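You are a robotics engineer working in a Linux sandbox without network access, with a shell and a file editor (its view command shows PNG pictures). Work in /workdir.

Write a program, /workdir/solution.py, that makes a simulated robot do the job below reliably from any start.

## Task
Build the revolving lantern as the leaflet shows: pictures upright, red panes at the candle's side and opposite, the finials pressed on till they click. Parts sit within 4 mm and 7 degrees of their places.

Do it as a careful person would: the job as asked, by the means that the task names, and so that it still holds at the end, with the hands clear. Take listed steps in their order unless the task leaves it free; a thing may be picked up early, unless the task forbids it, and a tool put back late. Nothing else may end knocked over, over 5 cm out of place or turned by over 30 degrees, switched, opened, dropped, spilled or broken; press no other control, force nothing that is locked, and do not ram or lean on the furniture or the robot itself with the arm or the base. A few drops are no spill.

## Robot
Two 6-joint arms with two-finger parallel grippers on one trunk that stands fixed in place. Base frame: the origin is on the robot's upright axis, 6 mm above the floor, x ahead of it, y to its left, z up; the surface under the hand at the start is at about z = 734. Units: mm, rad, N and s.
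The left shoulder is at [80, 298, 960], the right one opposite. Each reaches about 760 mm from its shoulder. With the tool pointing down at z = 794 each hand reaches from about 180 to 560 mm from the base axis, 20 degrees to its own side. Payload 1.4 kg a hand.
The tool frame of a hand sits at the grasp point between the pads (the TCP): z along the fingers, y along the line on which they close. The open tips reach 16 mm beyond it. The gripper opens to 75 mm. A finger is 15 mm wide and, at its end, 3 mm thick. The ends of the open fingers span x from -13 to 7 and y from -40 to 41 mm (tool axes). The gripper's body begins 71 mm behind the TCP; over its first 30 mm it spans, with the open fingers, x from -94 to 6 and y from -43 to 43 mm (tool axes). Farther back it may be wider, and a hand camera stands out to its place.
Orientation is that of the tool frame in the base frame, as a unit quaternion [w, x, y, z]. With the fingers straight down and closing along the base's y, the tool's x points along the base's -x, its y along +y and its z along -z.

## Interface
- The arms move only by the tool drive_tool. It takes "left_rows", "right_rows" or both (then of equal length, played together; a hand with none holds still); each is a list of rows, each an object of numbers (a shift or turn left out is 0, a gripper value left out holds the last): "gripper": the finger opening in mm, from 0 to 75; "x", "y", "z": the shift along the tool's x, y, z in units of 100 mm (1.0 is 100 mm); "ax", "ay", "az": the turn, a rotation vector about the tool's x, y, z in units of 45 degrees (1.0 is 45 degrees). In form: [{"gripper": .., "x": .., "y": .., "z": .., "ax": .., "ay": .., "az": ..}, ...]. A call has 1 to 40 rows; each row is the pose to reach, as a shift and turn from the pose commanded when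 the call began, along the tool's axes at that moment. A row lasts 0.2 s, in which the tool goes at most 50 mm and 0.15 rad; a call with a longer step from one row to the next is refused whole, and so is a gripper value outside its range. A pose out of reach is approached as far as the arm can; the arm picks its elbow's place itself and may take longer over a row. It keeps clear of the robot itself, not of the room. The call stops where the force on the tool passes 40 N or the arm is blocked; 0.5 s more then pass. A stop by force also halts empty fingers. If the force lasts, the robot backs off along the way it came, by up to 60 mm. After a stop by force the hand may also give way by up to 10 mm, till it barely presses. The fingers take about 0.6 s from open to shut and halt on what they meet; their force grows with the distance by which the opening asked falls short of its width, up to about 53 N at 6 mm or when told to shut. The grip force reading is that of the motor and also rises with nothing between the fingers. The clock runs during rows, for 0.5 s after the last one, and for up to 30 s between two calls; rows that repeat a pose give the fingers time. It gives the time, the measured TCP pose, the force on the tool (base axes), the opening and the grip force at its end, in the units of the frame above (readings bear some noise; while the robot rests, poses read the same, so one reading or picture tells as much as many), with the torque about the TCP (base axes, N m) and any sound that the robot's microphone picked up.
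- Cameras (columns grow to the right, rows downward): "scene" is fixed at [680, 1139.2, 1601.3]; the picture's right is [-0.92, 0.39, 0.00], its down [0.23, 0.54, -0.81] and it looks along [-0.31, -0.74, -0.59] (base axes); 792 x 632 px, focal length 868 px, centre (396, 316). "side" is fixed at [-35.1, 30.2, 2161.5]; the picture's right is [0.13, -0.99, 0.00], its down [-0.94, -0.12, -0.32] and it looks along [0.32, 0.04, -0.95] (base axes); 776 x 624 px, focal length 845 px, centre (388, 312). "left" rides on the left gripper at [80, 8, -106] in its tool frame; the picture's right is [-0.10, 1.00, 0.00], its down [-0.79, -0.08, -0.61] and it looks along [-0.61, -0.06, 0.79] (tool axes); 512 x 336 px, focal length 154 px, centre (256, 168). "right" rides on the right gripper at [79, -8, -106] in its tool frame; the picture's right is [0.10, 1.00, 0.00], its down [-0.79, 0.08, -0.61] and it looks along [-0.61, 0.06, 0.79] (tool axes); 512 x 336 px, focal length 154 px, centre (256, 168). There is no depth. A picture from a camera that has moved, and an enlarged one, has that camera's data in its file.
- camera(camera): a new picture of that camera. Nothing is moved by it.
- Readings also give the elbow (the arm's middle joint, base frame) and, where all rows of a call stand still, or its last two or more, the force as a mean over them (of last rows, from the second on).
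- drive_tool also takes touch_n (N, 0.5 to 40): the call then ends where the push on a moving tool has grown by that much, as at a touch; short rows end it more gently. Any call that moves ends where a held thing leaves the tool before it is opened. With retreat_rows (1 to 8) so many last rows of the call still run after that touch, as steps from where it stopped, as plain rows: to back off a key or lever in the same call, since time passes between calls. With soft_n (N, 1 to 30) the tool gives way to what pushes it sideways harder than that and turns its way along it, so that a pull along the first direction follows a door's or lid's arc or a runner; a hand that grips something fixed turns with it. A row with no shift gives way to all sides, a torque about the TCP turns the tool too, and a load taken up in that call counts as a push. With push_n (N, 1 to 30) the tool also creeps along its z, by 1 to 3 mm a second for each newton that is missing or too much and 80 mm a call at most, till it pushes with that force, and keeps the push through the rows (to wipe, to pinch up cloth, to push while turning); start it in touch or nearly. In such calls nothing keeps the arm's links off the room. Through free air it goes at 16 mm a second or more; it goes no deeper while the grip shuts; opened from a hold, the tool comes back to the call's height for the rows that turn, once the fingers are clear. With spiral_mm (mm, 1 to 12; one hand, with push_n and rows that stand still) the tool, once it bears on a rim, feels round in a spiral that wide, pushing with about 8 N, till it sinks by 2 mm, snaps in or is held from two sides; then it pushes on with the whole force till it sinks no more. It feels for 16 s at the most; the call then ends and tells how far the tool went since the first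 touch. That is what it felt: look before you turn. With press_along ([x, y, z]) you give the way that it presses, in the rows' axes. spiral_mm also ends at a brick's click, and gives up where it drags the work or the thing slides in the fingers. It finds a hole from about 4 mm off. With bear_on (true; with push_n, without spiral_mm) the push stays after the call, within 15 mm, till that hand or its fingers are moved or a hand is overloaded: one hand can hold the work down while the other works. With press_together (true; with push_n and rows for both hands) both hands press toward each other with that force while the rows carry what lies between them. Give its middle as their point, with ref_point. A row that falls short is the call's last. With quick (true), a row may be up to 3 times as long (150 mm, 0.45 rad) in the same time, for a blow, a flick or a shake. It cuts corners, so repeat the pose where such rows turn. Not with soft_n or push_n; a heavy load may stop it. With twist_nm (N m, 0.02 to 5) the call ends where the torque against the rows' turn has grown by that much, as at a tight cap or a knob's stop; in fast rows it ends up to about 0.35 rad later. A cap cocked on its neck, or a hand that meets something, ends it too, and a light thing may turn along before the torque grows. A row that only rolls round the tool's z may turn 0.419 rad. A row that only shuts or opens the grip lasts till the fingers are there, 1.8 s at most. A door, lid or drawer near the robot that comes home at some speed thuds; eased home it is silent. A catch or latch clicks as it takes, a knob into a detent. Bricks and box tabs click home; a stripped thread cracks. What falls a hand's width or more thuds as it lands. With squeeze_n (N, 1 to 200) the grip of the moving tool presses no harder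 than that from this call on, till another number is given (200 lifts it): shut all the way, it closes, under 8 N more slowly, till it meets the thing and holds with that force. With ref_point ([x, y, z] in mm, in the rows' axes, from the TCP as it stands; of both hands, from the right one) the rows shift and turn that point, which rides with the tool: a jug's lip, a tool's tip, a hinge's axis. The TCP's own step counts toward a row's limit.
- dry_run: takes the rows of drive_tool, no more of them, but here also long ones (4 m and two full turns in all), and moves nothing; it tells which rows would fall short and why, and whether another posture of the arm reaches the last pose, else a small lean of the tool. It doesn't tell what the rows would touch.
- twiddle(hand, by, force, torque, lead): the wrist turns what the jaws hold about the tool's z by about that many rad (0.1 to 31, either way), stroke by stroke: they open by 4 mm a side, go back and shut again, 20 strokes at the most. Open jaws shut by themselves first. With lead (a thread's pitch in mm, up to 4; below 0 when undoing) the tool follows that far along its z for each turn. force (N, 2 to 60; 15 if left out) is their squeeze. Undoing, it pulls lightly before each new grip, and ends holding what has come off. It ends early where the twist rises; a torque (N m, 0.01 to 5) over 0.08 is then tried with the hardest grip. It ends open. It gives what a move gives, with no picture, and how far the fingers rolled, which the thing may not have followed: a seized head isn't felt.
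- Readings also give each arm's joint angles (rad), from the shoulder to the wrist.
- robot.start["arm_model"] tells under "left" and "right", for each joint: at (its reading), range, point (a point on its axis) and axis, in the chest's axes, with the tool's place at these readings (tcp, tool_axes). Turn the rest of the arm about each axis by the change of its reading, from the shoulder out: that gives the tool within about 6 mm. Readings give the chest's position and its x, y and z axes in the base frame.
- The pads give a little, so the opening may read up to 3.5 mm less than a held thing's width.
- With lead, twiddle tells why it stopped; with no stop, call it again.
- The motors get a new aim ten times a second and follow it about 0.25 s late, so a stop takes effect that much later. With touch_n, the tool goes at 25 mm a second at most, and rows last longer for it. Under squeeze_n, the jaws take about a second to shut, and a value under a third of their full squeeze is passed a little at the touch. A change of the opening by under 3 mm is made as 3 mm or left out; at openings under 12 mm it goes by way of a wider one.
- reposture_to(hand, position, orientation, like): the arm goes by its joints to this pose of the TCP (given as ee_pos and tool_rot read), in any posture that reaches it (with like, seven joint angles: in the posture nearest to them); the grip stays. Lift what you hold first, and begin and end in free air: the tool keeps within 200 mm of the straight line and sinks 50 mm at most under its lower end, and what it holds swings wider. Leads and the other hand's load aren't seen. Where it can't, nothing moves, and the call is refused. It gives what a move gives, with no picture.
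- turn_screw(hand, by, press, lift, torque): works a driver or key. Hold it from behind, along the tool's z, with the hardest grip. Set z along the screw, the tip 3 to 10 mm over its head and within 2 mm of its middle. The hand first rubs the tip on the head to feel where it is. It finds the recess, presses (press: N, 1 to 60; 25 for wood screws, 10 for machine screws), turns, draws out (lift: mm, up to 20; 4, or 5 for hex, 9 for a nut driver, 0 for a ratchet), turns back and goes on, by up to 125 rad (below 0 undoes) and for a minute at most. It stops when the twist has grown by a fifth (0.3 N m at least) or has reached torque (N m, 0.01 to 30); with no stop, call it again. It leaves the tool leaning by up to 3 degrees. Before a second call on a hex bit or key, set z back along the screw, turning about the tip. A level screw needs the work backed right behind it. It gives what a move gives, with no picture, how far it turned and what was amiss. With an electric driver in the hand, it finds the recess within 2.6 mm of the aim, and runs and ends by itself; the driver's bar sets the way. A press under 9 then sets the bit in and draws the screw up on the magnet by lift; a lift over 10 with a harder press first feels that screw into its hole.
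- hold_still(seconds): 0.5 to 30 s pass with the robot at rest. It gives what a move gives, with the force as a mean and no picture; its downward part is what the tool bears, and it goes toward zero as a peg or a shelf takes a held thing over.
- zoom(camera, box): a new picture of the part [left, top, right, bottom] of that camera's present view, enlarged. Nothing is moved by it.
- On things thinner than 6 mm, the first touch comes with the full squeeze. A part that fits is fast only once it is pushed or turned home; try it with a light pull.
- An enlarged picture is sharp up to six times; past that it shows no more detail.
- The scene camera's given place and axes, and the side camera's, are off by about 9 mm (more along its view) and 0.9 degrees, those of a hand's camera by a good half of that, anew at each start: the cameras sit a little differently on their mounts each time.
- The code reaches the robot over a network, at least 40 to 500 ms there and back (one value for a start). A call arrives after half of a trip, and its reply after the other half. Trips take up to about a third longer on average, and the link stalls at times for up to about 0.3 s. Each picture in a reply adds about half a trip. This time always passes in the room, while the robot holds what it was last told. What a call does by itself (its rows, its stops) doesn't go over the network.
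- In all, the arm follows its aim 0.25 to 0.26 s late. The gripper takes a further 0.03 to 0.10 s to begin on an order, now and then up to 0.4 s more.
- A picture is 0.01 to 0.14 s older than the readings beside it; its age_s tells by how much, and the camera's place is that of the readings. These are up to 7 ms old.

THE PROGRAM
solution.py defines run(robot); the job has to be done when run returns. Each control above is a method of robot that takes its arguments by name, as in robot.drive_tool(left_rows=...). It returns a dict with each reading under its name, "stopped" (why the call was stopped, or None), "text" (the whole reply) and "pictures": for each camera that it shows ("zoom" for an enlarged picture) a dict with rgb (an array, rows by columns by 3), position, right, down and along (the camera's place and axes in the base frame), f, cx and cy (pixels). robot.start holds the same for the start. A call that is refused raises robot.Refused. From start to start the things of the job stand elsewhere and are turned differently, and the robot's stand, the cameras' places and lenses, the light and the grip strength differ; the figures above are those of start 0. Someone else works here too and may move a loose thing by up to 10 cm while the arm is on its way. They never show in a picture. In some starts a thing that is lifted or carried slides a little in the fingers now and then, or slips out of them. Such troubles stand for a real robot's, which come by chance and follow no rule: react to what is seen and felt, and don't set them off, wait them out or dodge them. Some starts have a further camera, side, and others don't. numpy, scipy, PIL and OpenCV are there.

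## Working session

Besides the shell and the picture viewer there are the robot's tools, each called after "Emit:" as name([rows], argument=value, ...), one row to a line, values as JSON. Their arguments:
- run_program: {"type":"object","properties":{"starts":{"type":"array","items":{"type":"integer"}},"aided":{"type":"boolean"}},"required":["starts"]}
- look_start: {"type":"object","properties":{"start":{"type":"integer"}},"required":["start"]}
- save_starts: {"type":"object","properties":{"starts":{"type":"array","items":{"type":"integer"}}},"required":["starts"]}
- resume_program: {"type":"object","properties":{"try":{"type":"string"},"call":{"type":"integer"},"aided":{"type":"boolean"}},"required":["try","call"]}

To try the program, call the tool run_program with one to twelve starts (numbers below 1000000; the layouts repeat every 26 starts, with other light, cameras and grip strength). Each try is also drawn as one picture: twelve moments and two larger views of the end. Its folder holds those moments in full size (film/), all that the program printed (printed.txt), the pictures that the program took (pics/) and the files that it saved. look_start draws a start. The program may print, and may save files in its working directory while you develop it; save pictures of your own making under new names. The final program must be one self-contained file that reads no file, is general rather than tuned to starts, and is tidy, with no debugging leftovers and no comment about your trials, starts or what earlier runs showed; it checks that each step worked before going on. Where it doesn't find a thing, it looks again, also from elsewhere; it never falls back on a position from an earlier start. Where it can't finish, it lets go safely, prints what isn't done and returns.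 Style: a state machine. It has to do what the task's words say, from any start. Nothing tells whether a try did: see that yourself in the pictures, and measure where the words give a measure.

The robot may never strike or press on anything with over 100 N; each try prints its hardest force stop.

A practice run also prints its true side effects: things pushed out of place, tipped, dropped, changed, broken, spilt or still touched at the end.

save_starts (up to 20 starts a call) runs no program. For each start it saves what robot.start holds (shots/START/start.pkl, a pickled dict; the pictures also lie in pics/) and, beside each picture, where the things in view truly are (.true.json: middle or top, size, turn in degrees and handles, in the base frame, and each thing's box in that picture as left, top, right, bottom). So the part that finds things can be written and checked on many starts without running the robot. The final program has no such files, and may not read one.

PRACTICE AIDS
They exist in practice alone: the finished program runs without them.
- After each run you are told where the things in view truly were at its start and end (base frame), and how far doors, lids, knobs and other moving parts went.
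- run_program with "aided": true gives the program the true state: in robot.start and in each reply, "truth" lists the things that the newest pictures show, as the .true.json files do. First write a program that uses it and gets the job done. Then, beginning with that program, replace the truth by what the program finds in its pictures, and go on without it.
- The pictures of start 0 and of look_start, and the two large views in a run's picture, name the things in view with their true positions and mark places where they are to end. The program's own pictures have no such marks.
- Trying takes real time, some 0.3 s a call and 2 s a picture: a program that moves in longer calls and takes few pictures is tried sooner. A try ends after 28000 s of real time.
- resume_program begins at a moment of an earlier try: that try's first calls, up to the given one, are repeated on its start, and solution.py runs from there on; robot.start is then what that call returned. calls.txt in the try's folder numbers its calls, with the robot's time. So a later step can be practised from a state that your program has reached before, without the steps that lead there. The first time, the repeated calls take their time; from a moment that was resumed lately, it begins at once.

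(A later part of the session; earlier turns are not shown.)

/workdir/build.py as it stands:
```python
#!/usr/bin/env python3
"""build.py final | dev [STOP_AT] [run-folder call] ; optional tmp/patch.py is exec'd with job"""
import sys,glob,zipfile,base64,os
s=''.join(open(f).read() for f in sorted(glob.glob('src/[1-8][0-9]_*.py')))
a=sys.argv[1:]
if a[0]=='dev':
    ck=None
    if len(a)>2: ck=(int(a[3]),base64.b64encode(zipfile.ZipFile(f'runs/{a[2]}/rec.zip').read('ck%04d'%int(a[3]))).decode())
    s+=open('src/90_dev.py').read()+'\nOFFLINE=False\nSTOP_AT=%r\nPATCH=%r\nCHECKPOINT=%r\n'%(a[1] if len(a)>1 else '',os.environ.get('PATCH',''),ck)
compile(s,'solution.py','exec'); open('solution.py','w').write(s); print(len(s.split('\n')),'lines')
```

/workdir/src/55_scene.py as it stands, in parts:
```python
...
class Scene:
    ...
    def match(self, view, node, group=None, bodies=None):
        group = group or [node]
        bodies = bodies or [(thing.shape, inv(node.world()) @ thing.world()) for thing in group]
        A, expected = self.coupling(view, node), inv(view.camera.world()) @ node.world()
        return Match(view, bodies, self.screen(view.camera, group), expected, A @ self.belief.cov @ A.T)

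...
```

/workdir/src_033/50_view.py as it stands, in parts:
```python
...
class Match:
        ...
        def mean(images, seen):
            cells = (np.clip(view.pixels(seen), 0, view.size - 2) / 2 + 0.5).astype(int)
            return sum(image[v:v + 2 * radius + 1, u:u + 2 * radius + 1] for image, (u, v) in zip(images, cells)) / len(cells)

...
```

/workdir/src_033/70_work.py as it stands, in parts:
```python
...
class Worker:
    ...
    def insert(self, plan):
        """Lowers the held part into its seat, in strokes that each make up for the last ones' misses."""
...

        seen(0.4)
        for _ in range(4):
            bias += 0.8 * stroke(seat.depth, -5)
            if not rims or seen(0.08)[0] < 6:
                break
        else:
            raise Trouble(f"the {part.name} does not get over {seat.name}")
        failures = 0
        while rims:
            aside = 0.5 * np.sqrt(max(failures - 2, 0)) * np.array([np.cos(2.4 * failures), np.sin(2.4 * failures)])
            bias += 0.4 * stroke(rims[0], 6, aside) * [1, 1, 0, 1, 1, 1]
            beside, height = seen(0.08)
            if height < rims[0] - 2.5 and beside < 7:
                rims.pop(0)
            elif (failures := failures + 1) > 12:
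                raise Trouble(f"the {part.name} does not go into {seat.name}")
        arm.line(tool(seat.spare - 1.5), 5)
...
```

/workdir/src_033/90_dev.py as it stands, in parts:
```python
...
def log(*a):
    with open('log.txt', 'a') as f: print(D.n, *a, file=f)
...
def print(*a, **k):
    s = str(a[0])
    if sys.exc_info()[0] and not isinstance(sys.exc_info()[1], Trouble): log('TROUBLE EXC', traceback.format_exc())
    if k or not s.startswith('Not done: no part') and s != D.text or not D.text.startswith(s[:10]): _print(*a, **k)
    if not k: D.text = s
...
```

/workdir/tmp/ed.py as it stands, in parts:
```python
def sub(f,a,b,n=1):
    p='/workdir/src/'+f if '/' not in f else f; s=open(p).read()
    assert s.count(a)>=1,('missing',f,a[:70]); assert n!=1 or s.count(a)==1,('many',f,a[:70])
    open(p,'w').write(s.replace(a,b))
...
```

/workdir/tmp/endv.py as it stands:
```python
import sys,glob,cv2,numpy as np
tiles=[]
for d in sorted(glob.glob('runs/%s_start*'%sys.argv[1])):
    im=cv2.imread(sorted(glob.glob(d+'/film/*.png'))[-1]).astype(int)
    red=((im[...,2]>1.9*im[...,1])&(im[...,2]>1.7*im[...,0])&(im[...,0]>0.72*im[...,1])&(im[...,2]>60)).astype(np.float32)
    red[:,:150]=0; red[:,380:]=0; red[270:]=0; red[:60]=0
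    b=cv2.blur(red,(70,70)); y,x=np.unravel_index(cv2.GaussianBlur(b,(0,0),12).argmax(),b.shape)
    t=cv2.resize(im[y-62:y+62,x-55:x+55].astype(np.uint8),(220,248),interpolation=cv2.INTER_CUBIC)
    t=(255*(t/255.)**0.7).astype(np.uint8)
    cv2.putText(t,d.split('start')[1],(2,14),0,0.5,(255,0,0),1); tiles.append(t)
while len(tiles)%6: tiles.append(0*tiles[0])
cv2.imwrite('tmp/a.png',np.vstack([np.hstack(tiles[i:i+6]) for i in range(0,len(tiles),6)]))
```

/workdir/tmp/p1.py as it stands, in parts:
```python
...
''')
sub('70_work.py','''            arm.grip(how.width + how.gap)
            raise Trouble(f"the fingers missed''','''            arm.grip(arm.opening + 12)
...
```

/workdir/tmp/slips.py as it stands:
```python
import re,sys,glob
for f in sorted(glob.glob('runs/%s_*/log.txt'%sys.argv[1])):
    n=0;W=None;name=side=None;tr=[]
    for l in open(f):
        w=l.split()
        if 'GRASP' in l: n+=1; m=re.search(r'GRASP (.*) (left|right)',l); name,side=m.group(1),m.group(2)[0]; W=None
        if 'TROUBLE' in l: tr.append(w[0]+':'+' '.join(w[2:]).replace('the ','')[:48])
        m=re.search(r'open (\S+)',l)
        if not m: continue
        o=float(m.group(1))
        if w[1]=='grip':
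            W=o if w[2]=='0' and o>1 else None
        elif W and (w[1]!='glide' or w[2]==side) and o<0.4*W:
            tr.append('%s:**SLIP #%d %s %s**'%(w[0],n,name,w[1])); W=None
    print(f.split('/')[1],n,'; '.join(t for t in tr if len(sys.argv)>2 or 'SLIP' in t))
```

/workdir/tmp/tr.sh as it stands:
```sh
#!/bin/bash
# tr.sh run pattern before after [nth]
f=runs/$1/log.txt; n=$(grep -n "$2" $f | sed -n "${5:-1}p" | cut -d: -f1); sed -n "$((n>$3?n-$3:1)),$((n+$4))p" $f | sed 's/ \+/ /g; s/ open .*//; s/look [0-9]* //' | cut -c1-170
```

Emit:
run_program(starts=[1037,1039,1056,1041,1043,1046,1049,1050,1053,1057,1060,1062])

```text
start 1037: the program ran to its end; ended at 1052 s after 695 calls; force stops 0; side effects: none; picture: runs/036_start1037/film.png
truly, at the start (base frame, mm): lantern base middle [426.0, 145.0, 750.0], turned -124.0 degrees; lantern post middle [616.0, -41.0, 829.0], turned -95.0 degrees; lantern post middle [611.0, -96.0, 829.0], turned -95.0 degrees; lantern post middle [606.0, -151.0, 829.0], turned -95.0 degrees; lantern post middle [602.0, -206.0, 829.0], turned -95.0 degrees; lantern pane middle [491.0, 378.0, 809.0], turned -77.0 degrees; lantern pane middle [526.0, 386.0, 809.0], turned -77.0 degrees; lantern pane middle [565.0, 395.0, 809.0], turned -77.0 degrees; lantern pane middle [600.0, 404.0, 809.0], turned -77.0 degrees; battery candle middle [457.0, -240.0, 763.0], turned 22.0 degrees; spindle middle [620.0, 13.0, 817.0], turned -95.0 degrees; vane wheel middle [440.0, -323.0, 773.0], turned -4.0 degrees; top frame middle [355.0, 350.0, 745.0], turned -179.0 degrees; finial middle [359.0, -30.0, 750.0], turned 16.0 degrees; finial middle [485.0, -117.0, 750.0], turned 10.0 degrees; finial middle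 [406.0, -142.0, 750.0], turned -27.0 degrees
truly, at the end (base frame, mm): lantern base middle [398.0, 18.0, 750.0], turned 179.0 degrees; lantern post middle [342.0, -37.0, 827.0], turned -91.0 degrees; lantern post middle [343.0, 75.0, 827.0], turned 1.0 degrees; lantern post middle [454.0, -38.0, 827.0], turned -92.0 degrees; lantern post middle [455.0, 74.0, 827.0], turned -91.0 degrees; lantern pane middle [398.0, -38.0, 821.0], turned -1.0 degrees; lantern pane middle [455.0, 18.0, 821.0], turned -91.0 degrees; lantern pane middle [399.0, 75.0, 821.0], turned -1.0 degrees; lantern pane middle [343.0, 19.0, 821.0], turned -91.0 degrees; battery candle middle [398.0, 49.0, 768.0], turned 22.0 degrees; spindle middle [399.0, 19.0, 815.0], turned -120.0 degrees; vane wheel middle [399.0, 19.0, 841.0], turned -4.0 degrees; top frame middle [399.0, 18.0, 890.0], turned 89.0 degrees; finial middle [455.0, 74.0, 909.0], turned 94.0 degrees; finial middle [454.0, -38.0, 909.0], turned -75.0 degrees; finial middle [343.0, 75.0, 909.0], turned 74.0 degrees
PICK: the post rack hangs on the post
calls 695 t 1051.6

start 1039: the program ran to its end; ended at 1527 s after 786 calls; force stops 0; side effects: none; picture: runs/036_start1039/film.png
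truly, at the start (base frame, mm): lantern base middle [540.0, 88.0, 753.0], turned 101.0 degrees; lantern post middle [483.0, -125.0, 832.0], turned -92.0 degrees; lantern post middle [482.0, -180.0, 832.0], turned -92.0 degrees; lantern post middle [480.0, -235.0, 832.0], turned -92.0 degrees; lantern post middle [479.0, -290.0, 832.0], turned -92.0 degrees; lantern pane middle [620.0, 363.0, 812.0], turned -89.0 degrees; lantern pane middle [656.0, 363.0, 812.0], turned -89.0 degrees; lantern pane middle [696.0, 364.0, 812.0], turned -89.0 degrees; lantern pane middle [732.0, 364.0, 812.0], turned -89.0 degrees; battery candle middle [431.0, -359.0, 766.0], turned 167.0 degrees; spindle middle [485.0, -70.0, 820.0], turned -92.0 degrees; vane wheel middle [375.0, 126.0, 776.0], turned 43.0 degrees; top frame middle [444.0, 360.0, 748.0], turned 162.0 degrees; finial middle [371.0, -99.0, 753.0], turned 154.0 degrees; finial middle [406.0, -223.0, 753.0], turned 74.0 degrees; finial middle [357.0, -232.0, 753.0], turned -93.0 degrees
truly, at the end (base frame, mm): lantern base middle [382.0, 93.0, 753.0], turned 180.0 degrees; lantern post middle [326.0, 148.0, 830.0], turned -1.0 degrees; lantern post middle [439.0, 37.0, 830.0], turned 178.0 degrees; lantern post middle [327.0, 36.0, 830.0], turned 0.0 degrees; lantern post middle [439.0, 149.0, 830.0], turned 0.0 degrees; lantern pane middle [383.0, 36.0, 824.0], turned -180.0 degrees; lantern pane middle [438.0, 93.0, 824.0], turned 90.0 degrees; lantern pane middle [382.0, 148.0, 824.0], turned -180.0 degrees; lantern pane middle [327.0, 93.0, 824.0], turned 91.0 degrees; spindle middle [383.0, 92.0, 818.0], turned -75.0 degrees; vane wheel middle [383.0, 92.0, 844.0], turned 54.0 degrees; top frame middle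 [382.0, 92.0, 893.0], turned 90.0 degrees; finial middle [326.0, 148.0, 912.0], turned -120.0 degrees; finial middle [439.0, 37.0, 912.0], turned -75.0 degrees; finial middle [327.0, 36.0, 912.0], turned -105.0 degrees; finial middle [439.0, 149.0, 912.0], turned 90.0 degrees
INSERT: the vane wheel does not go into the spindle
RETURN_RACK: the pane rack is not where it was slid to
calls 786 t 1526.7

start 1056: the program ran to its end; ended at 1106 s after 717 calls; force stops 0; side effects: none; picture: runs/036_start1056/film.png
truly, at the start (base frame, mm): lantern base middle [364.0, 109.0, 741.0], turned 172.0 degrees; lantern post middle [450.0, -159.0, 820.0], turned -69.0 degrees; lantern post middle [470.0, -210.0, 820.0], turned -69.0 degrees; lantern post middle [489.0, -261.0, 820.0], turned -69.0 degrees; lantern post middle [509.0, -313.0, 820.0], turned -69.0 degrees; lantern pane middle [431.0, 403.0, 800.0], turned -97.0 degrees; lantern pane middle [466.0, 399.0, 800.0], turned -97.0 degrees; lantern pane middle [506.0, 394.0, 800.0], turned -97.0 degrees; lantern pane middle [542.0, 390.0, 800.0], turned -97.0 degrees; battery candle middle [383.0, -332.0, 754.0], turned -178.0 degrees; spindle middle [430.0, -107.0, 808.0], turned -69.0 degrees; vane wheel middle [544.0, 69.0, 764.0], turned -9.0 degrees; top frame middle [294.0, 369.0, 736.0], turned 9.0 degrees; finial middle [351.0, -79.0, 741.0], turned -73.0 degrees; finial middle [256.0, -180.0, 741.0], turned 157.0 degrees; finial middle [266.0, -101.0, 741.0], turned 120.0 degrees
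truly, at the end (base frame, mm): lantern base middle [352.0, 60.0, 741.0], turned 180.0 degrees; lantern post middle [408.0, 116.0, 818.0], turned -1.0 degrees; lantern post middle [408.0, 3.0, 818.0], turned -90.0 degrees; lantern post middle [296.0, 116.0, 818.0], turned 90.0 degrees; lantern post middle [296.0, 4.0, 818.0], turned 0.0 degrees; lantern pane middle [352.0, 4.0, 812.0], turned -180.0 degrees; lantern pane middle [407.0, 59.0, 812.0], turned 90.0 degrees; lantern pane middle [352.0, 116.0, 812.0], turned -180.0 degrees; lantern pane middle [296.0, 59.0, 812.0], turned 90.0 degrees; battery candle middle [352.0, 90.0, 759.0], turned -58.0 degrees; spindle middle [352.0, 60.0, 806.0], turned -45.0 degrees; vane wheel middle [352.0, 60.0, 832.0], turned 20.0 degrees; top frame middle [352.0, 60.0, 881.0], turned -180.0 degrees; finial middle [296.0, 116.0, 900.0], turned 99.0 degrees; finial middle [296.0, 4.0, 900.0], turned -90.0 degrees; finial middle [408.0, 3.0, 900.0], turned -75.0 degrees
PICK: the candle is not where it was
calls 717 t 1105.5

start 1041: the program ran to its end; ended at 1138 s after 771 calls; force stops 0; side effects: none; picture: runs/036_start1041/film.png
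truly, at the start (base frame, mm): lantern base middle [332.0, 230.0, 760.0], turned -74.0 degrees; lantern post middle [615.0, 119.0, 838.0], turned -80.0 degrees; lantern post middle [625.0, 65.0, 838.0], turned -80.0 degrees; lantern post middle [635.0, 11.0, 838.0], turned -80.0 degrees; lantern post middle [645.0, -43.0, 838.0], turned -80.0 degrees; lantern pane middle [432.0, 440.0, 819.0], turned -65.0 degrees; lantern pane middle [465.0, 455.0, 819.0], turned -65.0 degrees; lantern pane middle [501.0, 471.0, 819.0], turned -65.0 degrees; lantern pane middle [534.0, 487.0, 819.0], turned -65.0 degrees; battery candle middle [514.0, -150.0, 773.0], turned -170.0 degrees; spindle middle [606.0, 173.0, 826.0], turned -80.0 degrees; vane wheel middle [494.0, 21.0, 783.0], turned 73.0 degrees; top frame middle [295.0, 412.0, 755.0], turned 22.0 degrees; finial middle [348.0, 90.0, 759.0], turned -53.0 degrees; finial middle [326.0, 20.0, 759.0], turned -126.0 degrees; finial middle [424.0, -22.0, 759.0], turned 99.0 degrees
truly, at the end (base frame, mm): lantern base middle [393.0, 5.0, 760.0], turned -90.0 degrees; lantern post middle [450.0, -51.0, 836.0], turned -91.0 degrees; lantern post middle [338.0, 62.0, 836.0], turned -90.0 degrees; lantern post middle [338.0, -50.0, 836.0], turned -90.0 degrees; lantern post middle [450.0, 61.0, 836.0], turned -90.0 degrees; lantern pane middle [450.0, 5.0, 831.0], turned -90.0 degrees; lantern pane middle [394.0, -50.0, 831.0], turned 0.0 degrees; lantern pane middle [338.0, 6.0, 831.0], turned -90.0 degrees; lantern pane middle [393.0, 61.0, 831.0], turned -1.0 degrees; battery candle middle [363.0, 5.0, 778.0], turned -140.0 degrees; spindle middle [394.0, 5.0, 824.0], turned -107.0 degrees; vane wheel middle [393.0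, 4.0, 851.0], turned 120.0 degrees; top frame middle [394.0, 6.0, 900.0], turned 0.0 degrees; finial middle [338.0, 62.0, 918.0], turned 50.0 degrees; finial middle [450.0, 61.0, 918.0], turned 43.0 degrees; finial middle [450.0, -51.0, 918.0], turned -156.0 degrees
PICK: no longer in its place: top frame
calls 771 t 1137.9

start 1043: the program ran to its end; ended at 1154 s after 737 calls; force stops 0; side effects: none; picture: runs/036_start1043/film.png
truly, at the start (base frame, mm): lantern base middle [462.0, 169.0, 747.0], turned -80.0 degrees; lantern post middle [519.0, -121.0, 826.0], turned -94.0 degrees; lantern post middle [515.0, -176.0, 826.0], turned -94.0 degrees; lantern post middle [511.0, -231.0, 826.0], turned -94.0 degrees; lantern post middle [507.0, -286.0, 826.0], turned -94.0 degrees; lantern pane middle [580.0, 407.0, 806.0], turned -118.0 degrees; lantern pane middle [611.0, 390.0, 806.0], turned -118.0 degrees; lantern pane middle [646.0, 372.0, 806.0], turned -118.0 degrees; lantern pane middle [678.0, 354.0, 806.0], turned -118.0 degrees; battery candle middle [426.0, -249.0, 760.0], turned 135.0 degrees; spindle middle [523.0, -66.0, 814.0], turned -94.0 degrees; vane wheel middle [430.0, 1.0, 770.0], turned -157.0 degrees; top frame middle [424.0, 422.0, 742.0], turned -30.0 degrees; finial middle [273.0, 3.0, 747.0], turned 167.0 degrees; finial middle [261.0, -108.0, 747.0], turned 166.0 degrees; finial middle [313.0, -115.0, 747.0], turned 42.0 degrees
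truly, at the end (base frame, mm): lantern base middle [345.0, 4.0, 747.0], turned -91.0 degrees; lantern post middle [289.0, -51.0, 824.0], turned -1.0 degrees; lantern post middle [401.0, -53.0, 824.0], turned -92.0 degrees; lantern post middle [290.0, 61.0, 824.0], turned 0.0 degrees; lantern post middle [402.0, 59.0, 824.0], turned 0.0 degrees; lantern pane middle [402.0, 3.0, 818.0], turned 89.0 degrees; lantern pane middle [345.0, -52.0, 818.0], turned 179.0 degrees; lantern pane middle [290.0, 5.0, 818.0], turned 89.0 degrees; lantern pane middle [347.0, 59.0, 818.0], turned 179.0 degrees; battery candle middle [315.0, 4.0, 765.0], turned 166.0 degrees; spindle middle [346.0, 4.0, 812.0], turned -45.0 degrees; vane wheel middle [346.0, 4.0, 838.0], turned -148.0 degrees; top frame middle [346.0, 3.0, 888.0], turned -91.0 degrees; finial middle [402.0, 59.0, 906.0], turned 45.0 degrees; finial middle [290.0, 61.0, 906.0], turned -127.0 degrees; finial middle [401.0, -53.0, 906.0], turned -53.0 degrees
LET_GO: the pane does not sit right at side 2
calls 737 t 1154.1

start 1046: the program ran to its end; ended at 1155 s after 758 calls; force stops 0; side effects: none; picture: runs/036_start1046/film.png
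truly, at the start (base frame, mm): lantern base middle [502.0, 23.0, 743.0], turned -178.0 degrees; lantern post middle [532.0, -269.0, 821.0], turned -99.0 degrees; lantern post middle [523.0, -324.0, 821.0], turned -99.0 degrees; lantern post middle [515.0, -378.0, 821.0], turned -99.0 degrees; lantern post middle [506.0, -432.0, 821.0], turned -99.0 degrees; lantern pane middle [609.0, 276.0, 802.0], turned -107.0 degrees; lantern pane middle [643.0, 265.0, 802.0], turned -107.0 degrees; lantern pane middle [681.0, 254.0, 802.0], turned -107.0 degrees; lantern pane middle [715.0, 243.0, 802.0], turned -107.0 degrees; battery candle middle [353.0, -364.0, 756.0], turned -50.0 degrees; spindle middle [540.0, -215.0, 809.0], turned -99.0 degrees; vane wheel middle [424.0, -167.0, 766.0], turned -12.0 degrees; top frame middle [453.0, 287.0, 738.0], turned -41.0 degrees; finial middle [398.0, -86.0, 742.0], turned -147.0 degrees; finial middle [254.0, -264.0, 742.0], turned 46.0 degrees; finial middle [292.0, -403.0, 742.0], turned 160.0 degrees
truly, at the end (base frame, mm): lantern base middle [357.0, 26.0, 743.0], turned -180.0 degrees; lantern post middle [302.0, -29.0, 819.0], turned 1.0 degrees; lantern post middle [414.0, -29.0, 819.0], turned -90.0 degrees; lantern post middle [413.0, 83.0, 819.0], turned 0.0 degrees; lantern post middle [301.0, 83.0, 819.0], turned -2.0 degrees; lantern pane middle [358.0, -30.0, 814.0], turned -180.0 degrees; lantern pane middle [413.0, 27.0, 814.0], turned 90.0 degrees; lantern pane middle [357.0, 83.0, 814.0], turned -180.0 degrees; lantern pane middle [301.0, 27.0, 814.0], turned 91.0 degrees; battery candle middle [357.0, 56.0, 761.0], turned -5.0 degrees; spindle middle [357.0, 27.0, 807.0], turned -40.0 degrees; vane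 wheel middle [358.0, 27.0, 834.0], turned 65.0 degrees; top frame middle [357.0, 27.0, 883.0], turned -90.0 degrees; finial middle [413.0, 82.0, 901.0], turned 99.0 degrees; finial middle [301.0, 83.0, 901.0], turned 91.0 degrees; finial middle [414.0, -29.0, 901.0], turned -165.0 degrees
FIT_FINIAL: no finial can be brought to peg 1
PICK: the right arm fell short of a pose
calls 758 t 1155.2

start 1049: the program ran to its end; ended at 1131 s after 718 calls; force stops 0; side effects: none; picture: runs/036_start1049/film.png
truly, at the start (base frame, mm): lantern base middle [443.0, 178.0, 748.0], turned -96.0 degrees; lantern post middle [543.0, -37.0, 827.0], turned -80.0 degrees; lantern post middle [553.0, -91.0, 827.0], turned -80.0 degrees; lantern post middle [562.0, -145.0, 827.0], turned -80.0 degrees; lantern post middle [571.0, -199.0, 827.0], turned -80.0 degrees; lantern pane middle [394.0, 485.0, 807.0], turned -72.0 degrees; lantern pane middle [428.0, 497.0, 807.0], turned -72.0 degrees; lantern pane middle [466.0, 509.0, 807.0], turned -72.0 degrees; lantern pane middle [500.0, 520.0, 807.0], turned -72.0 degrees; battery candle middle [455.0, -80.0, 761.0], turned -41.0 degrees; spindle middle [534.0, 18.0, 815.0], turned -80.0 degrees; vane wheel middle [662.0, -99.0, 771.0], turned 159.0 degrees; top frame middle [286.0, 378.0, 743.0], turned 94.0 degrees; finial middle [336.0, -17.0, 751.0], turned -102.0 degrees; finial middle [374.0, -2.0, 748.0], turned -98.0 degrees; finial middle [383.0, -107.0, 748.0], turned -14.0 degrees
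truly, at the end (base frame, mm): lantern base middle [360.0, 78.0, 748.0], turned 0.0 degrees; lantern post middle [304.0, 22.0, 825.0], turned 1.0 degrees; lantern post middle [304.0, 134.0, 825.0], turned -1.0 degrees; lantern post middle [416.0, 22.0, 825.0], turned -90.0 degrees; lantern post middle [416.0, 134.0, 825.0], turned -1.0 degrees; lantern pane middle [359.0, 22.0, 819.0], turned 180.0 degrees; lantern pane middle [416.0, 78.0, 819.0], turned 90.0 degrees; lantern pane middle [361.0, 134.0, 819.0], turned -180.0 degrees; lantern pane middle [303.0, 78.0, 819.0], turned 90.0 degrees; battery candle middle [359.0, 48.0, 766.0], turned -27.0 degrees; spindle middle [360.0, 78.0, 813.0], turned -90.0 degrees; vane wheel middle [361.0, 78.0, 839.0], turned -169.0 degrees; top frame middle [360.0, 78.0, 889.0], turned 0.0 degrees; finial middle [417.0, 134.0, 907.0], turned -146.0 degrees; finial middle [304.0, 134.0, 907.0], turned 113.0 degrees; finial middle [416.0, 22.0, 907.0], turned -77.0 degrees
PICK: no longer in its place: finial
FIT_WHEEL: no vane wheel can be brought to the spindle
calls 718 t 1131.3

start 1050: the program ran to its end; ended at 1226 s after 709 calls; force stops 0; side effects: none; picture: runs/036_start1050/film.png
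truly, at the start (base frame, mm): lantern base middle [364.0, 130.0, 745.0], turned 177.0 degrees; lantern post middle [503.0, -136.0, 824.0], turned -96.0 degrees; lantern post middle [498.0, -191.0, 824.0], turned -96.0 degrees; lantern post middle [493.0, -246.0, 824.0], turned -96.0 degrees; lantern post middle [487.0, -301.0, 824.0], turned -96.0 degrees; lantern pane middle [569.0, 387.0, 804.0], turned -125.0 degrees; lantern pane middle [599.0, 366.0, 804.0], turned -125.0 degrees; lantern pane middle [631.0, 343.0, 804.0], turned -125.0 degrees; lantern pane middle [661.0, 323.0, 804.0], turned -125.0 degrees; battery candle middle [485.0, -366.0, 758.0], turned -71.0 degrees; spindle middle [509.0, -82.0, 812.0], turned -96.0 degrees; vane wheel middle [355.0, -125.0, 768.0], turned -99.0 degrees; top frame middle [385.0, 347.0, 740.0], turned -81.0 degrees; finial middle [381.0, -29.0, 745.0], turned 166.0 degrees; finial middle [257.0, -12.0, 745.0], turned 32.0 degrees; finial middle [270.0, -177.0, 745.0], turned -154.0 degrees
truly, at the end (base frame, mm): lantern base middle [342.0, 13.0, 745.0], turned 180.0 degrees; lantern post middle [286.0, -42.0, 822.0], turned -1.0 degrees; lantern post middle [398.0, -43.0, 822.0], turned 178.0 degrees; lantern post middle [399.0, 69.0, 822.0], turned 0.0 degrees; lantern post middle [287.0, 70.0, 822.0], turned 0.0 degrees; lantern pane middle [342.0, -43.0, 816.0], turned 179.0 degrees; lantern pane middle [399.0, 13.0, 816.0], turned 90.0 degrees; lantern pane middle [344.0, 69.0, 816.0], turned 180.0 degrees; lantern pane middle [287.0, 14.0, 816.0], turned 90.0 degrees; battery candle middle [342.0, 43.0, 763.0], turned 18.0 degrees; spindle middle [343.0, 14.0, 810.0], turned -44.0 degrees; vane wheel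 middle [343.0, 14.0, 836.0], turned -50.0 degrees; top frame middle [343.0, 14.0, 885.0], turned -90.0 degrees; finial middle [286.0, -42.0, 904.0], turned 174.0 degrees; finial middle [399.0, 69.0, 904.0], turned 99.0 degrees; finial middle [287.0, 70.0, 904.0], turned -120.0 degrees
CARRY: no longer in its place: base
calls 709 t 1225.4

start 1053: the program ran to its end; ended at 1115 s after 679 calls; force stops 0; side effects: none; picture: runs/036_start1053/film.png
truly, at the start (base frame, mm): lantern base middle [319.0, 102.0, 742.0], turned -87.0 degrees; lantern post middle [503.0, -70.0, 820.0], turned -97.0 degrees; lantern post middle [496.0, -125.0, 820.0], turned -97.0 degrees; lantern post middle [490.0, -180.0, 820.0], turned -97.0 degrees; lantern post middle [483.0, -234.0, 820.0], turned -97.0 degrees; lantern pane middle [505.0, 373.0, 801.0], turned -101.0 degrees; lantern pane middle [540.0, 366.0, 801.0], turned -101.0 degrees; lantern pane middle [579.0, 358.0, 801.0], turned -101.0 degrees; lantern pane middle [615.0, 351.0, 801.0], turned -101.0 degrees; battery candle middle [394.0, -239.0, 755.0], turned -46.0 degrees; spindle middle [509.0, -16.0, 808.0], turned -97.0 degrees; vane wheel middle [703.0, -218.0, 765.0], turned -75.0 degrees; top frame middle [384.0, 427.0, 737.0], turned 93.0 degrees; finial middle [366.0, -115.0, 741.0], turned 37.0 degrees; finial middle [305.0, -115.0, 741.0], turned -144.0 degrees; finial middle [376.0, -162.0, 741.0], turned -164.0 degrees
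truly, at the end (base frame, mm): lantern base middle [330.0, 1.0, 742.0], turned -91.0 degrees; lantern post middle [273.0, -54.0, 818.0], turned -1.0 degrees; lantern post middle [385.0, -56.0, 818.0], turned 179.0 degrees; lantern post middle [387.0, 57.0, 818.0], turned -91.0 degrees; lantern post middle [274.0, 58.0, 818.0], turned 0.0 degrees; lantern pane middle [387.0, 0.0, 813.0], turned 89.0 degrees; lantern pane middle [328.0, -55.0, 813.0], turned 179.0 degrees; lantern pane middle [273.0, 2.0, 813.0], turned 90.0 degrees; lantern pane middle [330.0, 58.0, 813.0], turned 179.0 degrees; battery candle middle [300.0, 1.0, 760.0], turned -2.0 degrees; spindle middle [330.0, 1.0, 806.0], turned -105.0 degrees; vane wheel middle [330.0, 1.0, 833.0], turned 21.0 degrees; top frame middle [330.0, 1.0, 882.0], turned -1.0 degrees; finial middle [385.0, -56.0, 900.0], turned 53.0 degrees; finial middle [387.0, 57.0, 900.0], turned 98.0 degrees; finial middle [273.0, -54.0, 900.0], turned -87.0 degrees
LET_GO: the pane does not sit right at side 2
calls 679 t 1115.4

start 1057: the program ran to its end; ended at 1120 s after 768 calls; force stops 0; side effects: none; picture: runs/036_start1057/film.png
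truly, at the start (base frame, mm): lantern base middle [488.0, 76.0, 757.0], turned -34.0 degrees; lantern post middle [570.0, -207.0, 836.0], turned -114.0 degrees; lantern post middle [548.0, -257.0, 836.0], turned -114.0 degrees; lantern post middle [526.0, -307.0, 836.0], turned -114.0 degrees; lantern post middle [504.0, -358.0, 836.0], turned -114.0 degrees; lantern pane middle [681.0, 236.0, 816.0], turned -91.0 degrees; lantern pane middle [717.0, 235.0, 816.0], turned -91.0 degrees; lantern pane middle [757.0, 235.0, 816.0], turned -91.0 degrees; lantern pane middle [793.0, 234.0, 816.0], turned -91.0 degrees; battery candle middle [467.0, -451.0, 770.0], turned 113.0 degrees; spindle middle [592.0, -156.0, 824.0], turned -114.0 degrees; vane wheel middle [430.0, -122.0, 780.0], turned 53.0 degrees; top frame middle [513.0, 337.0, 752.0], turned 14.0 degrees; finial middle [308.0, -89.0, 757.0], turned 58.0 degrees; finial middle [325.0, -216.0, 757.0], turned 46.0 degrees; finial middle [269.0, -227.0, 757.0], turned 25.0 degrees
truly, at the end (base frame, mm): lantern base middle [398.0, 20.0, 757.0], turned -91.0 degrees; lantern post middle [341.0, -35.0, 834.0], turned -1.0 degrees; lantern post middle [343.0, 76.0, 834.0], turned -92.0 degrees; lantern post middle [455.0, 74.0, 834.0], turned 1.0 degrees; lantern post middle [453.0, -37.0, 834.0], turned -92.0 degrees; lantern pane middle [455.0, 19.0, 828.0], turned -91.0 degrees; lantern pane middle [397.0, -36.0, 828.0], turned -1.0 degrees; lantern pane middle [342.0, 21.0, 828.0], turned -91.0 degrees; lantern pane middle [399.0, 75.0, 828.0], turned -1.0 degrees; battery candle middle [368.0, 20.0, 775.0], turned -179.0 degrees; spindle middle [398.0, 20.0, 822.0], turned -45.0 degrees; vane wheel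 middle [398.0, 20.0, 848.0], turned 23.0 degrees; top frame middle [398.0, 20.0, 897.0], turned -1.0 degrees; finial middle [343.0, 76.0, 916.0], turned 166.0 degrees; finial middle [453.0, -37.0, 916.0], turned -76.0 degrees; finial middle [341.0, -35.0, 916.0], turned -97.0 degrees
calls 768 t 1119.8

start 1060: the program ran to its end; ended at 1346 s after 803 calls; force stops 0; side effects: none; picture: runs/036_start1060/film.png
truly, at the start (base frame, mm): lantern base middle [421.0, 71.0, 757.0], turned 85.0 degrees; lantern post middle [494.0, -150.0, 836.0], turned -94.0 degrees; lantern post middle [490.0, -205.0, 836.0], turned -94.0 degrees; lantern post middle [487.0, -260.0, 836.0], turned -94.0 degrees; lantern post middle [483.0, -315.0, 836.0], turned -94.0 degrees; lantern pane middle [585.0, 418.0, 816.0], turned -100.0 degrees; lantern pane middle [620.0, 412.0, 816.0], turned -100.0 degrees; lantern pane middle [659.0, 405.0, 816.0], turned -100.0 degrees; lantern pane middle [695.0, 398.0, 816.0], turned -100.0 degrees; battery candle middle [393.0, -298.0, 770.0], turned 65.0 degrees; spindle middle [497.0, -95.0, 824.0], turned -94.0 degrees; vane wheel middle [283.0, 173.0, 780.0], turned 114.0 degrees; top frame middle [399.0, 338.0, 752.0], turned -10.0 degrees; finial middle [253.0, -4.0, 757.0], turned 83.0 degrees; finial middle [396.0, -54.0, 757.0], turned 131.0 degrees; finial middle [305.0, -105.0, 757.0], turned 81.0 degrees
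truly, at the end (base frame, mm): lantern base middle [360.0, 63.0, 757.0], turned 180.0 degrees; lantern post middle [304.0, 119.0, 834.0], turned -1.0 degrees; lantern post middle [416.0, 118.0, 834.0], turned 0.0 degrees; lantern post middle [417.0, 7.0, 834.0], turned -179.0 degrees; lantern post middle [305.0, 7.0, 834.0], turned 0.0 degrees; lantern pane middle [361.0, 6.0, 828.0], turned 180.0 degrees; lantern pane middle [416.0, 63.0, 828.0], turned 90.0 degrees; lantern pane middle [360.0, 118.0, 828.0], turned 180.0 degrees; lantern pane middle [304.0, 63.0, 828.0], turned 90.0 degrees; battery candle middle [360.0, 92.0, 775.0], turned 109.0 degrees; spindle middle [361.0, 63.0, 822.0], turned -28.0 degrees; vane wheel middle [361.0, 62.0, 848.0], turned 129.0 degrees; top frame middle [360.0, 62.0, 897.0], turned -90.0 degrees; finial middle [304.0, 119.0, 916.0], turned -171.0 degrees; finial middle [416.0, 118.0, 916.0], turned 113.0 degrees; finial middle [417.0, 7.0, 916.0], turned -79.0 degrees
INSERT: the vane wheel does not go into the spindle
calls 803 t 1346.0

start 1062: the program ran to its end; ended at 1183 s after 694 calls; force stops 0; side effects: none; picture: runs/036_start1062/film.png
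truly, at the start (base frame, mm): lantern base middle [444.0, 162.0, 755.0], turned 100.0 degrees; lantern post middle [564.0, -95.0, 833.0], turned -68.0 degrees; lantern post middle [584.0, -146.0, 833.0], turned -68.0 degrees; lantern post middle [604.0, -197.0, 833.0], turned -68.0 degrees; lantern post middle [625.0, -248.0, 833.0], turned -68.0 degrees; lantern pane middle [454.0, 420.0, 814.0], turned -58.0 degrees; lantern pane middle [485.0, 440.0, 814.0], turned -58.0 degrees; lantern pane middle [518.0, 461.0, 814.0], turned -58.0 degrees; lantern pane middle [549.0, 480.0, 814.0], turned -58.0 degrees; battery candle middle [390.0, -266.0, 768.0], turned 15.0 degrees; spindle middle [543.0, -44.0, 821.0], turned -68.0 degrees; vane wheel middle [446.0, -132.0, 778.0], turned -147.0 degrees; top frame middle [299.0, 474.0, 750.0], turned -83.0 degrees; finial middle [489.0, 17.0, 754.0], turned 61.0 degrees; finial middle [434.0, -48.0, 758.0], turned -113.0 degrees; finial middle [314.0, -83.0, 754.0], turned 134.0 degrees
truly, at the end (base frame, mm): lantern base middle [367.0, 35.0, 755.0], turned -179.0 degrees; lantern post middle [310.0, 91.0, 832.0], turned 1.0 degrees; lantern post middle [422.0, 91.0, 831.0], turned -89.0 degrees; lantern post middle [423.0, -20.0, 831.0], turned -89.0 degrees; lantern post middle [311.0, -21.0, 831.0], turned 0.0 degrees; lantern pane middle [368.0, -21.0, 826.0], turned 0.0 degrees; lantern pane middle [423.0, 36.0, 826.0], turned -90.0 degrees; lantern pane middle [367.0, 91.0, 826.0], turned 0.0 degrees; lantern pane middle [311.0, 36.0, 826.0], turned -89.0 degrees; battery candle middle [367.0, 65.0, 773.0], turned 27.0 degrees; spindle middle [367.0, 35.0, 819.0], turned -44.0 degrees; vane wheel middle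 [367.0, 35.0, 846.0], turned 178.0 degrees; top frame middle [366.0, 35.0, 895.0], turned -89.0 degrees; finial middle [422.0, 91.0, 913.0], turned 56.0 degrees; finial middle [423.0, -20.0, 913.0], turned -113.0 degrees; finial middle [311.0, -21.0, 913.0], turned -149.0 degrees
CARRY: no longer in its place: vane wheel
calls 694 t 1183.2
```

```bash
cd /workdir && cp -r src src_036; python3 tmp/slips.py 036 all | cut -c1-200; bash tmp/tr.sh 036_start1039 "INSERT vane" 0 70 | grep "INSERT\|seen\|stroke\|TROUBLE" | cut -c1-90 | head -36
```

```text
036_start1037 25 287:post rack hangs on post
036_start1039 26 206:vane wheel does not go into spindle; 551:pane rack is not where it was slid to; 666:left arm has no free way
036_start1041 28 382:no longer in its place: top frame
036_start1043 27 518:pane does not sit right at side 2
036_start1046 28 673:no finial can be brought to peg 1; 680:no finial can be brought to peg 1; 690:right arm fell short of a pose
036_start1049 24 145:no longer in its place: finial; 184:no vane wheel can be brought to spindle; 193:no vane wheel can be brought to spindle
036_start1050 25 82:no longer in its place: base; 631:left arm has no free way
036_start1053 25 466:pane does not sit right at side 2; 594:left arm has no free way
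036_start1056 23 116:candle is not where it was
036_start1057 26 306:left arm has no free way
036_start1060 27 245:vane wheel does not go into spindle; 661:left arm has no free way
036_start1062 24 63:no longer in its place: vane wheel
61 INSERT vane wheel a free spot [ 592. -212. 744.] lean 36 q [ 0.06 0.87 0.98 0.85 -0.5 -
62 seen [1.3 -0.1 23.2|-4 -9 -5]
63 stroke [-1.5 0.3 4.5|-1 4 4] F [2.1 0.2 0.7]
68 seen [0.1 -1.4 0.0|-0 0 0]
73 stroke [-2.8 0.8 12.9|6 13 3] F [ 0.4 -0.5 -0.3]
74 stroke [-0.4 -0.7 2.1|-3 1 -5] F [-0.1 0. 0.2]
75 stroke [0.3 -0.0 1.8|0 0 1] F [ 0.6 -0.6 0.7]
81 INSERT base the site [380. 100. 744.7] lean 30 q [-0.52 0.3 2.14 0.2 -0.25 -0.52]
82 seen [-3.7 1.2 18.3|2 13 -1]
83 stroke [-4.9 0.6 2.8|4 13 1] F [-0.1 0.4 -3.1]
88 seen [-0.4 -0.6 0.0|-0 0 3]
93 stroke [-0.8 -0.8 26.2|-2 6 -5] F [ 0.4 -0.6 0.2]
94 stroke [-1.4 0.3 2.9|2 3 3] F [ 0.3 -1.1 1.7]
95 stroke [-0.9 0.3 -0.1|0 5 2] F [0.5 0. 1.2]
102 INSERT candle the candle's well [379.3 129.7 750.2] lean 27 q [ 0.93 0.85 1.05 0.73 -0
104 seen [-0.2 -2.2 37.8|-7 33 0]
105 stroke [-1.3 -0.3 19.8|-3 4 3] F [ 1.4 -0.4 0.9]
107 seen [-0.5 -0.2 19.8|5 -24 2]
108 stroke [-0.7 0.0 8.4|6 2 -2] F [ 0.5 -0.3 0.4]
110 seen [-0.9 0.3 8.3|5 4 -2]
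116 seen [0.3 0.1 0.3|-1 -0 -0]
122 stroke [-1.3 0.2 25.1|-3 9 1] F [-0.9 -0.5 0.5]
123 stroke [-0.5 0.4 3.1|2 2 0] F [-1.5 -0.1 0.7]
124 stroke [-0.6 -0.1 0.1|3 2 2] F [-0.7 1.5 1. ]
```

```bash
cd /workdir && for r in 036_start1039 036_start1060; do awk '/INSERT vane wheel the spindle/{p=1} /FIT_POST/{p=0} p' runs/$r/log.txt | grep "INSERT\|seen\|stroke\|TROUBLE\|GRASP" | sed 's/ \+/ /g; s/ open.*//' | awk '/stroke/{f=$0; sub(/.*F/,"F",f); next} {print $0, f; f=""}' | cut -c1-100; done
```

```text
159 INSERT vane wheel the spindle [378.7 99.8 814.1] lean 37 q [ 0.81 0.6 0.87 1.14 -0.43 -0.68] 
161 seen [2.0 0.7 97.8|8 11 -7] 
164 seen [-1.8 0.1 73.4|3 13 -1] F [ 0.3 0.2 -0.2]
167 seen [0.5 0.7 76.0|-2 -4 3] F [1. 1.8 0.3]
170 seen [0.6 0.7 74.9|2 -9 2] F [ 1.1 1.5 -0.2]
173 seen [-0.3 -0.0 73.9|-1 4 0] F [3.6 3. 0.7]
176 seen [0.5 -0.4 73.8|1 -1 2] F [ 2. 2.2 -0.1]
179 seen [-0.9 -0.3 73.3|-0 -0 -0] F [ 0.5 0.2 -0.8]
182 seen [0.2 -0.8 74.6|2 -3 1] F [2.1 1.3 0.6]
185 seen [1.3 0.3 74.7|2 -4 -0] F [3.2 0.8 1. ]
188 seen [-1.0 0.4 73.0|-2 4 -1] F [2.4 0.8 0.2]
191 seen [0.9 0.4 75.2|-2 -0 -2] F [0.8 2.1 0.3]
194 seen [0.2 0.4 72.3|-0 -1 -2] F [2.3 2. 0.1]
197 seen [-1.3 1.9 39.6|2 -1 1] F [-0.4 -0.8 0.4]
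200 seen [-1.7 0.3 39.4|4 1 3] F [0.3 0.9 0.5]
203 seen [2.1 -0.7 41.6|2 -4 -4] F [-0.6 -1.4 0.1]
206 seen [-1.4 -0.5 38.8|-2 -0 -6] F [ 0.6 -0.2 0. ]
206 TROUBLE the vane wheel does not go into the spindle 
213 INSERT vane wheel the spindle [378.8 99.3 814.8] lean 36 q [ 0.81 0.58 0.91 1.11 -0.42 -0.69] 
215 seen [1.2 -0.5 97.1|-9 1 -3] 
218 seen [-0.9 1.8 77.7|1 6 2] F [0.8 0.3 0.3]
221 seen [0.2 -0.4 71.3|-0 1 -1] F [ 0.3 -0.1 -0.6]
224 seen [-0.7 -1.2 36.1|0 -4 -2] F [0.5 0.3 0.4]
231 seen [-0.0 -0.3 -0.3|4 12 0] 
201 INSERT vane wheel the spindle [358.6 60.4 814.7] lean 30 q [ 0.83 0.51 0.98 1.2 -0.35 -0.66] 
203 seen [1.5 0.4 95.0|-17 1 -9] 
206 seen [-1.9 2.5 71.7|-2 15 1] F [-0.7 -1.2 -1.6]
209 seen [0.3 -2.1 74.1|-1 -4 -5] F [2.5 1.9 0.1]
212 seen [2.0 -0.4 75.7|2 -10 -3] F [2. 1.6 0. ]
215 seen [-0.6 -0.3 73.7|-4 3 -1] F [ 2.5 1.3 -0.1]
218 seen [1.5 0.1 73.8|1 -3 1] F [1. 1.8 0. ]
221 seen [-1.2 -0.3 73.7|3 4 1] F [-0.8 -0.1 -0.6]
224 seen [1.0 -1.0 74.8|0 -6 1] F [ 0.5 -0.4 0.3]
227 seen [0.9 0.0 73.5|2 1 3] F [2.4 1.4 0.9]
230 seen [0.8 -0.3 76.0|1 -6 1] F [ 1.1 -0.1 1.2]
233 seen [1.7 -0.2 76.1|2 -5 1] F [1.5 0.6 0.3]
236 seen [-0.3 1.5 73.7|-3 1 -3] F [1. 1.3 0.5]
239 seen [-1.4 -0.4 73.2|-4 8 0] F [1.9 1.1 1.1]
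242 seen [1.7 -0.4 73.7|1 -5 -4] F [1.8 1.8 0.2]
245 seen [-1.9 0.5 72.9|6 1 1] F [ 0. 0.5 -0.6]
245 TROUBLE the vane wheel does not go into the spindle 
253 INSERT vane wheel the spindle [358.4 60.3 815.2] lean 30 q [ 0.82 0.51 0.98 1.2 -0.38 -0.67] 
255 seen [0.5 1.3 95.9|4 -5 2] 
258 seen [0.3 1.5 79.3|3 2 -1] F [ 0.6 -0.7 0. ]
261 seen [-1.4 -0.1 65.2|2 12 3] F [-0.1 -0.1 0.1]
264 seen [-0.2 -0.7 34.1|2 -4 -3] F [1.4 0.7 0.9]
271 seen [-0.5 -0.3 0.2|5 14 0] 
```

```bash
cd /workdir && cat > tmp/zb.py <<'E'
import re,glob,collections,numpy as np,sys
RIM={'candle':(15,),'spindle':(14,),'vane wheel':(75,41),'post':(14,),'pane':(147,124),'top frame':(23,),'finial':(12,)}
out=collections.defaultdict(list)
for f in sorted(glob.glob('runs/%s_start*/log.txt'%sys.argv[1])):
    cur=None
    for l in open(f):
        m=re.match(r'\d+ INSERT (candle|spindle|vane wheel|post|pane|top frame|finial) (.*?) \[',l)
        if m:
            cur=None
            if 'free spot' not in m[2] and 'came from' not in m[2]: cur=[]; out[m[1]].append(cur)
        elif 'GRASP' in l: cur=None
        elif cur is not None and (m:=re.match(r'\d+\s+stroke\s+\[(\S+) (\S+) (\S+)\|',l)): cur.append(float(m[3]))
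for k,v in out.items():
    r=RIM[k][0]; v=[c for c in v if len(c)>1]
    a=np.array([c[0]-r-5 for c in v]); b=np.array([c[1]-r+6 for c in v])+.8*a; n=np.array([len(c)-1-len(RIM[k]) for c in v])
    print(k,len(v),'first %.1f sd %.1f | second raw %.1f sd %.1f corr %.2f slope %.2f | extra pecks'%(a.mean(),a.std(),b.mean(),b.std(),np.corrcoef(a,b)[0,1],np.polyfit(a,b,1)[0]),np.bincount(np.clip(n,0,6)), 'first of those>=3',a[n>=3].round())
E
python3 tmp/zb.py '03[236]'
```

```text
candle 36 first -0.8 sd 0.9 | second raw -0.5 sd 2.4 corr 0.38 slope 1.03 | extra pecks [32  4] first of those>=3 []
spindle 36 first -0.5 sd 1.1 | second raw -0.4 sd 1.4 corr 0.59 slope 0.77 | extra pecks [35  1] first of those>=3 []
vane wheel 38 first -1.9 sd 1.9 | second raw -1.2 sd 1.7 corr 0.25 slope 0.23 | extra pecks [35  1  0  0  0  0  2] first of those>=3 [-7. -8.]
post 140 first -0.3 sd 1.0 | second raw 0.8 sd 2.9 corr 0.32 slope 0.93 | extra pecks [113  23   4] first of those>=3 []
pane 140 first 0.3 sd 0.8 | second raw 0.3 sd 0.9 corr 0.32 slope 0.35 | extra pecks [140] first of those>=3 []
top frame 35 first -0.8 sd 1.0 | second raw -0.4 sd 1.4 corr 0.29 slope 0.40 | extra pecks [33  1  0  1] first of those>=3 [-1.]
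finial 140 first -0.1 sd 1.1 | second raw 0.3 sd 1.6 corr 0.63 slope 0.92 | extra pecks [136   3   1] first of those>=3 []
```

```bash
cd /workdir && python3 - <<'E'
import sys; sys.path.insert(0,'tmp')
from ed import *
sub('70_work.py','''        failures = 0
        while rims:''','''        bias[2], failures = max(bias[2], -2), 0     # one stroke that sank too far must not make the next ones end short
        while rims:''')
E
bash tmp/tr.sh 036_start1043 "TROUBLE the pane" 4 6; bash tmp/tr.sh 036_start1053 "TROUBLE the pane" 3 0; bash tmp/tr.sh 036_start1037 "TROUBLE the post" 10 0; bash tmp/tr.sh 036_start1039 "TROUBLE the pane" 7 9
```

```text
515 line [0.0 -0.0 0.0|0 -0 0] F [ 0.4 -0.8 -1.1]
518 r base:79/0/0.1 pane:86/10/8.6*
518 l base:90/1/0.6 pane:98/2/0.8*
518 seen [0.1 0.4 -6.7|-49 -22 21]
518 TROUBLE the pane does not sit right at side 2
518 == RECOVER t=796 cpu=105
518 == SEARCH t=796 cpu=105
518 == INSPECT t=796 cpu=105
519 glide l 1 [351. 157. 948.] off 3
521 glide r 1 [ 323. -67. 1099.] off 9
522 == RETURN_RACK t=806 cpu=107
466 r base:73/1/0.3 pane:99/10/2.7
466 l base:81/2/1.1 pane:73/0/0.1
466 seen [2.3 0.8 0.8|6 15 7]
466 TROUBLE the pane does not sit right at side 2
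275 glide r 2 [618. -41. 922.] off 5
276 r rack:92/9/2.4 post:94/1/0.6
277 stroke [-1.5 -0.9 25.8|1 3 1] F [ 0.5 -0.5 0.5]
278 stroke [-0.3 -0.9 2.4|4 3 0] F [ 2.7 -0.6 0.1]
279 stroke [-0.0 -1.0 0.4|3 6 1] F [-0.6 0.6 -0.2]
280 grip 0 F [-0.3 -0.4 0.4]
281 line F [6.5 0.4 0.3]
283 line F [ 0.5 -1.6 0.9]
285 grip 32 F [-3.2 -0.1 -0.2]
286 line F [ 0.6 0.2 -2.5]
287 TROUBLE the post rack hangs on the post
544 stroke [-1.0 -0.6 -1.4|-1 4 -5] F [-0.1 0. 0.7]
545 grip 0 F [ 0.3 -0.1 1.1]
546 line F [-5.8 0.5 0.9]
547 line F [-7. 0.5 2. ]
549 grip 33 F [-3.3 0.1 -0.1]
550 line F [-0.8 0. -1. ]
551 identify left !rack:50/1/6.5* [653.6 370.7 762. ]
551 TROUBLE the pane rack is not where it was slid to
551 == RECOVER t=1051 cpu=122
551 == SEARCH t=1051 cpu=122
552 glide l 1 [ 124. 570. 1058.] off 6
553 glide r 1 [ 131. -563. 1058.] off 3
558 identify side rack:95/5/0.4* [649. 374. 762.]
558 == INSPECT t=1064 cpu=128
559 glide l 1 [ 288. 39. 1014.] off 8
560 == RETURN_RACK t=1077 cpu=129
562 GRASP pane rack left [649. 374. 762.1] lean 40 cost 4.4
```

```bash
cd /workdir && grep -l "EXC" runs/03[236]_start*/log.txt; grep -c "heard: snap" runs/036_start*/log.txt | tr '\n' ' ' | sed 's/runs.036_start//g; s/.log.txt//g'; echo; python3 tmp/endv.py 036; ./build.py final; grep -n -i "trial\|run [0-9]\|start [0-9]\|layout\|earlier\|debug\|todo\|truth\|open(\|pickle\|showed\|practice" solution.py; python3 tmp/unused.py; grep -n "wrap(" solution.py | cut -c1-150
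```

```text
1037:4 1039:4 1041:4 1043:4 1046:4 1049:4 1050:4 1053:4 1056:4 1057:4 1060:4 1062:4 
2756 lines
2387:                self.reopen(seat)
2395:                self.reopen(seat)
2417:    def reopen(self, seat):
[]
longest [(125, 2709), (126, 1012), (126, 1019), (127, 2476), (128, 794), (128, 1715), (128, 2641), (133, 1460)]
110:def wrap(angle, period=2 * PI):
846:        hue, chroma = wrap(hue, 360), chroma * value / (value + 0.04)
1373:            if thing.parent and len(self.family(thing)) > 1 and abs(wrap(yaw_of(rest) - yaw_of(thing.value))) > PI / 4:
```

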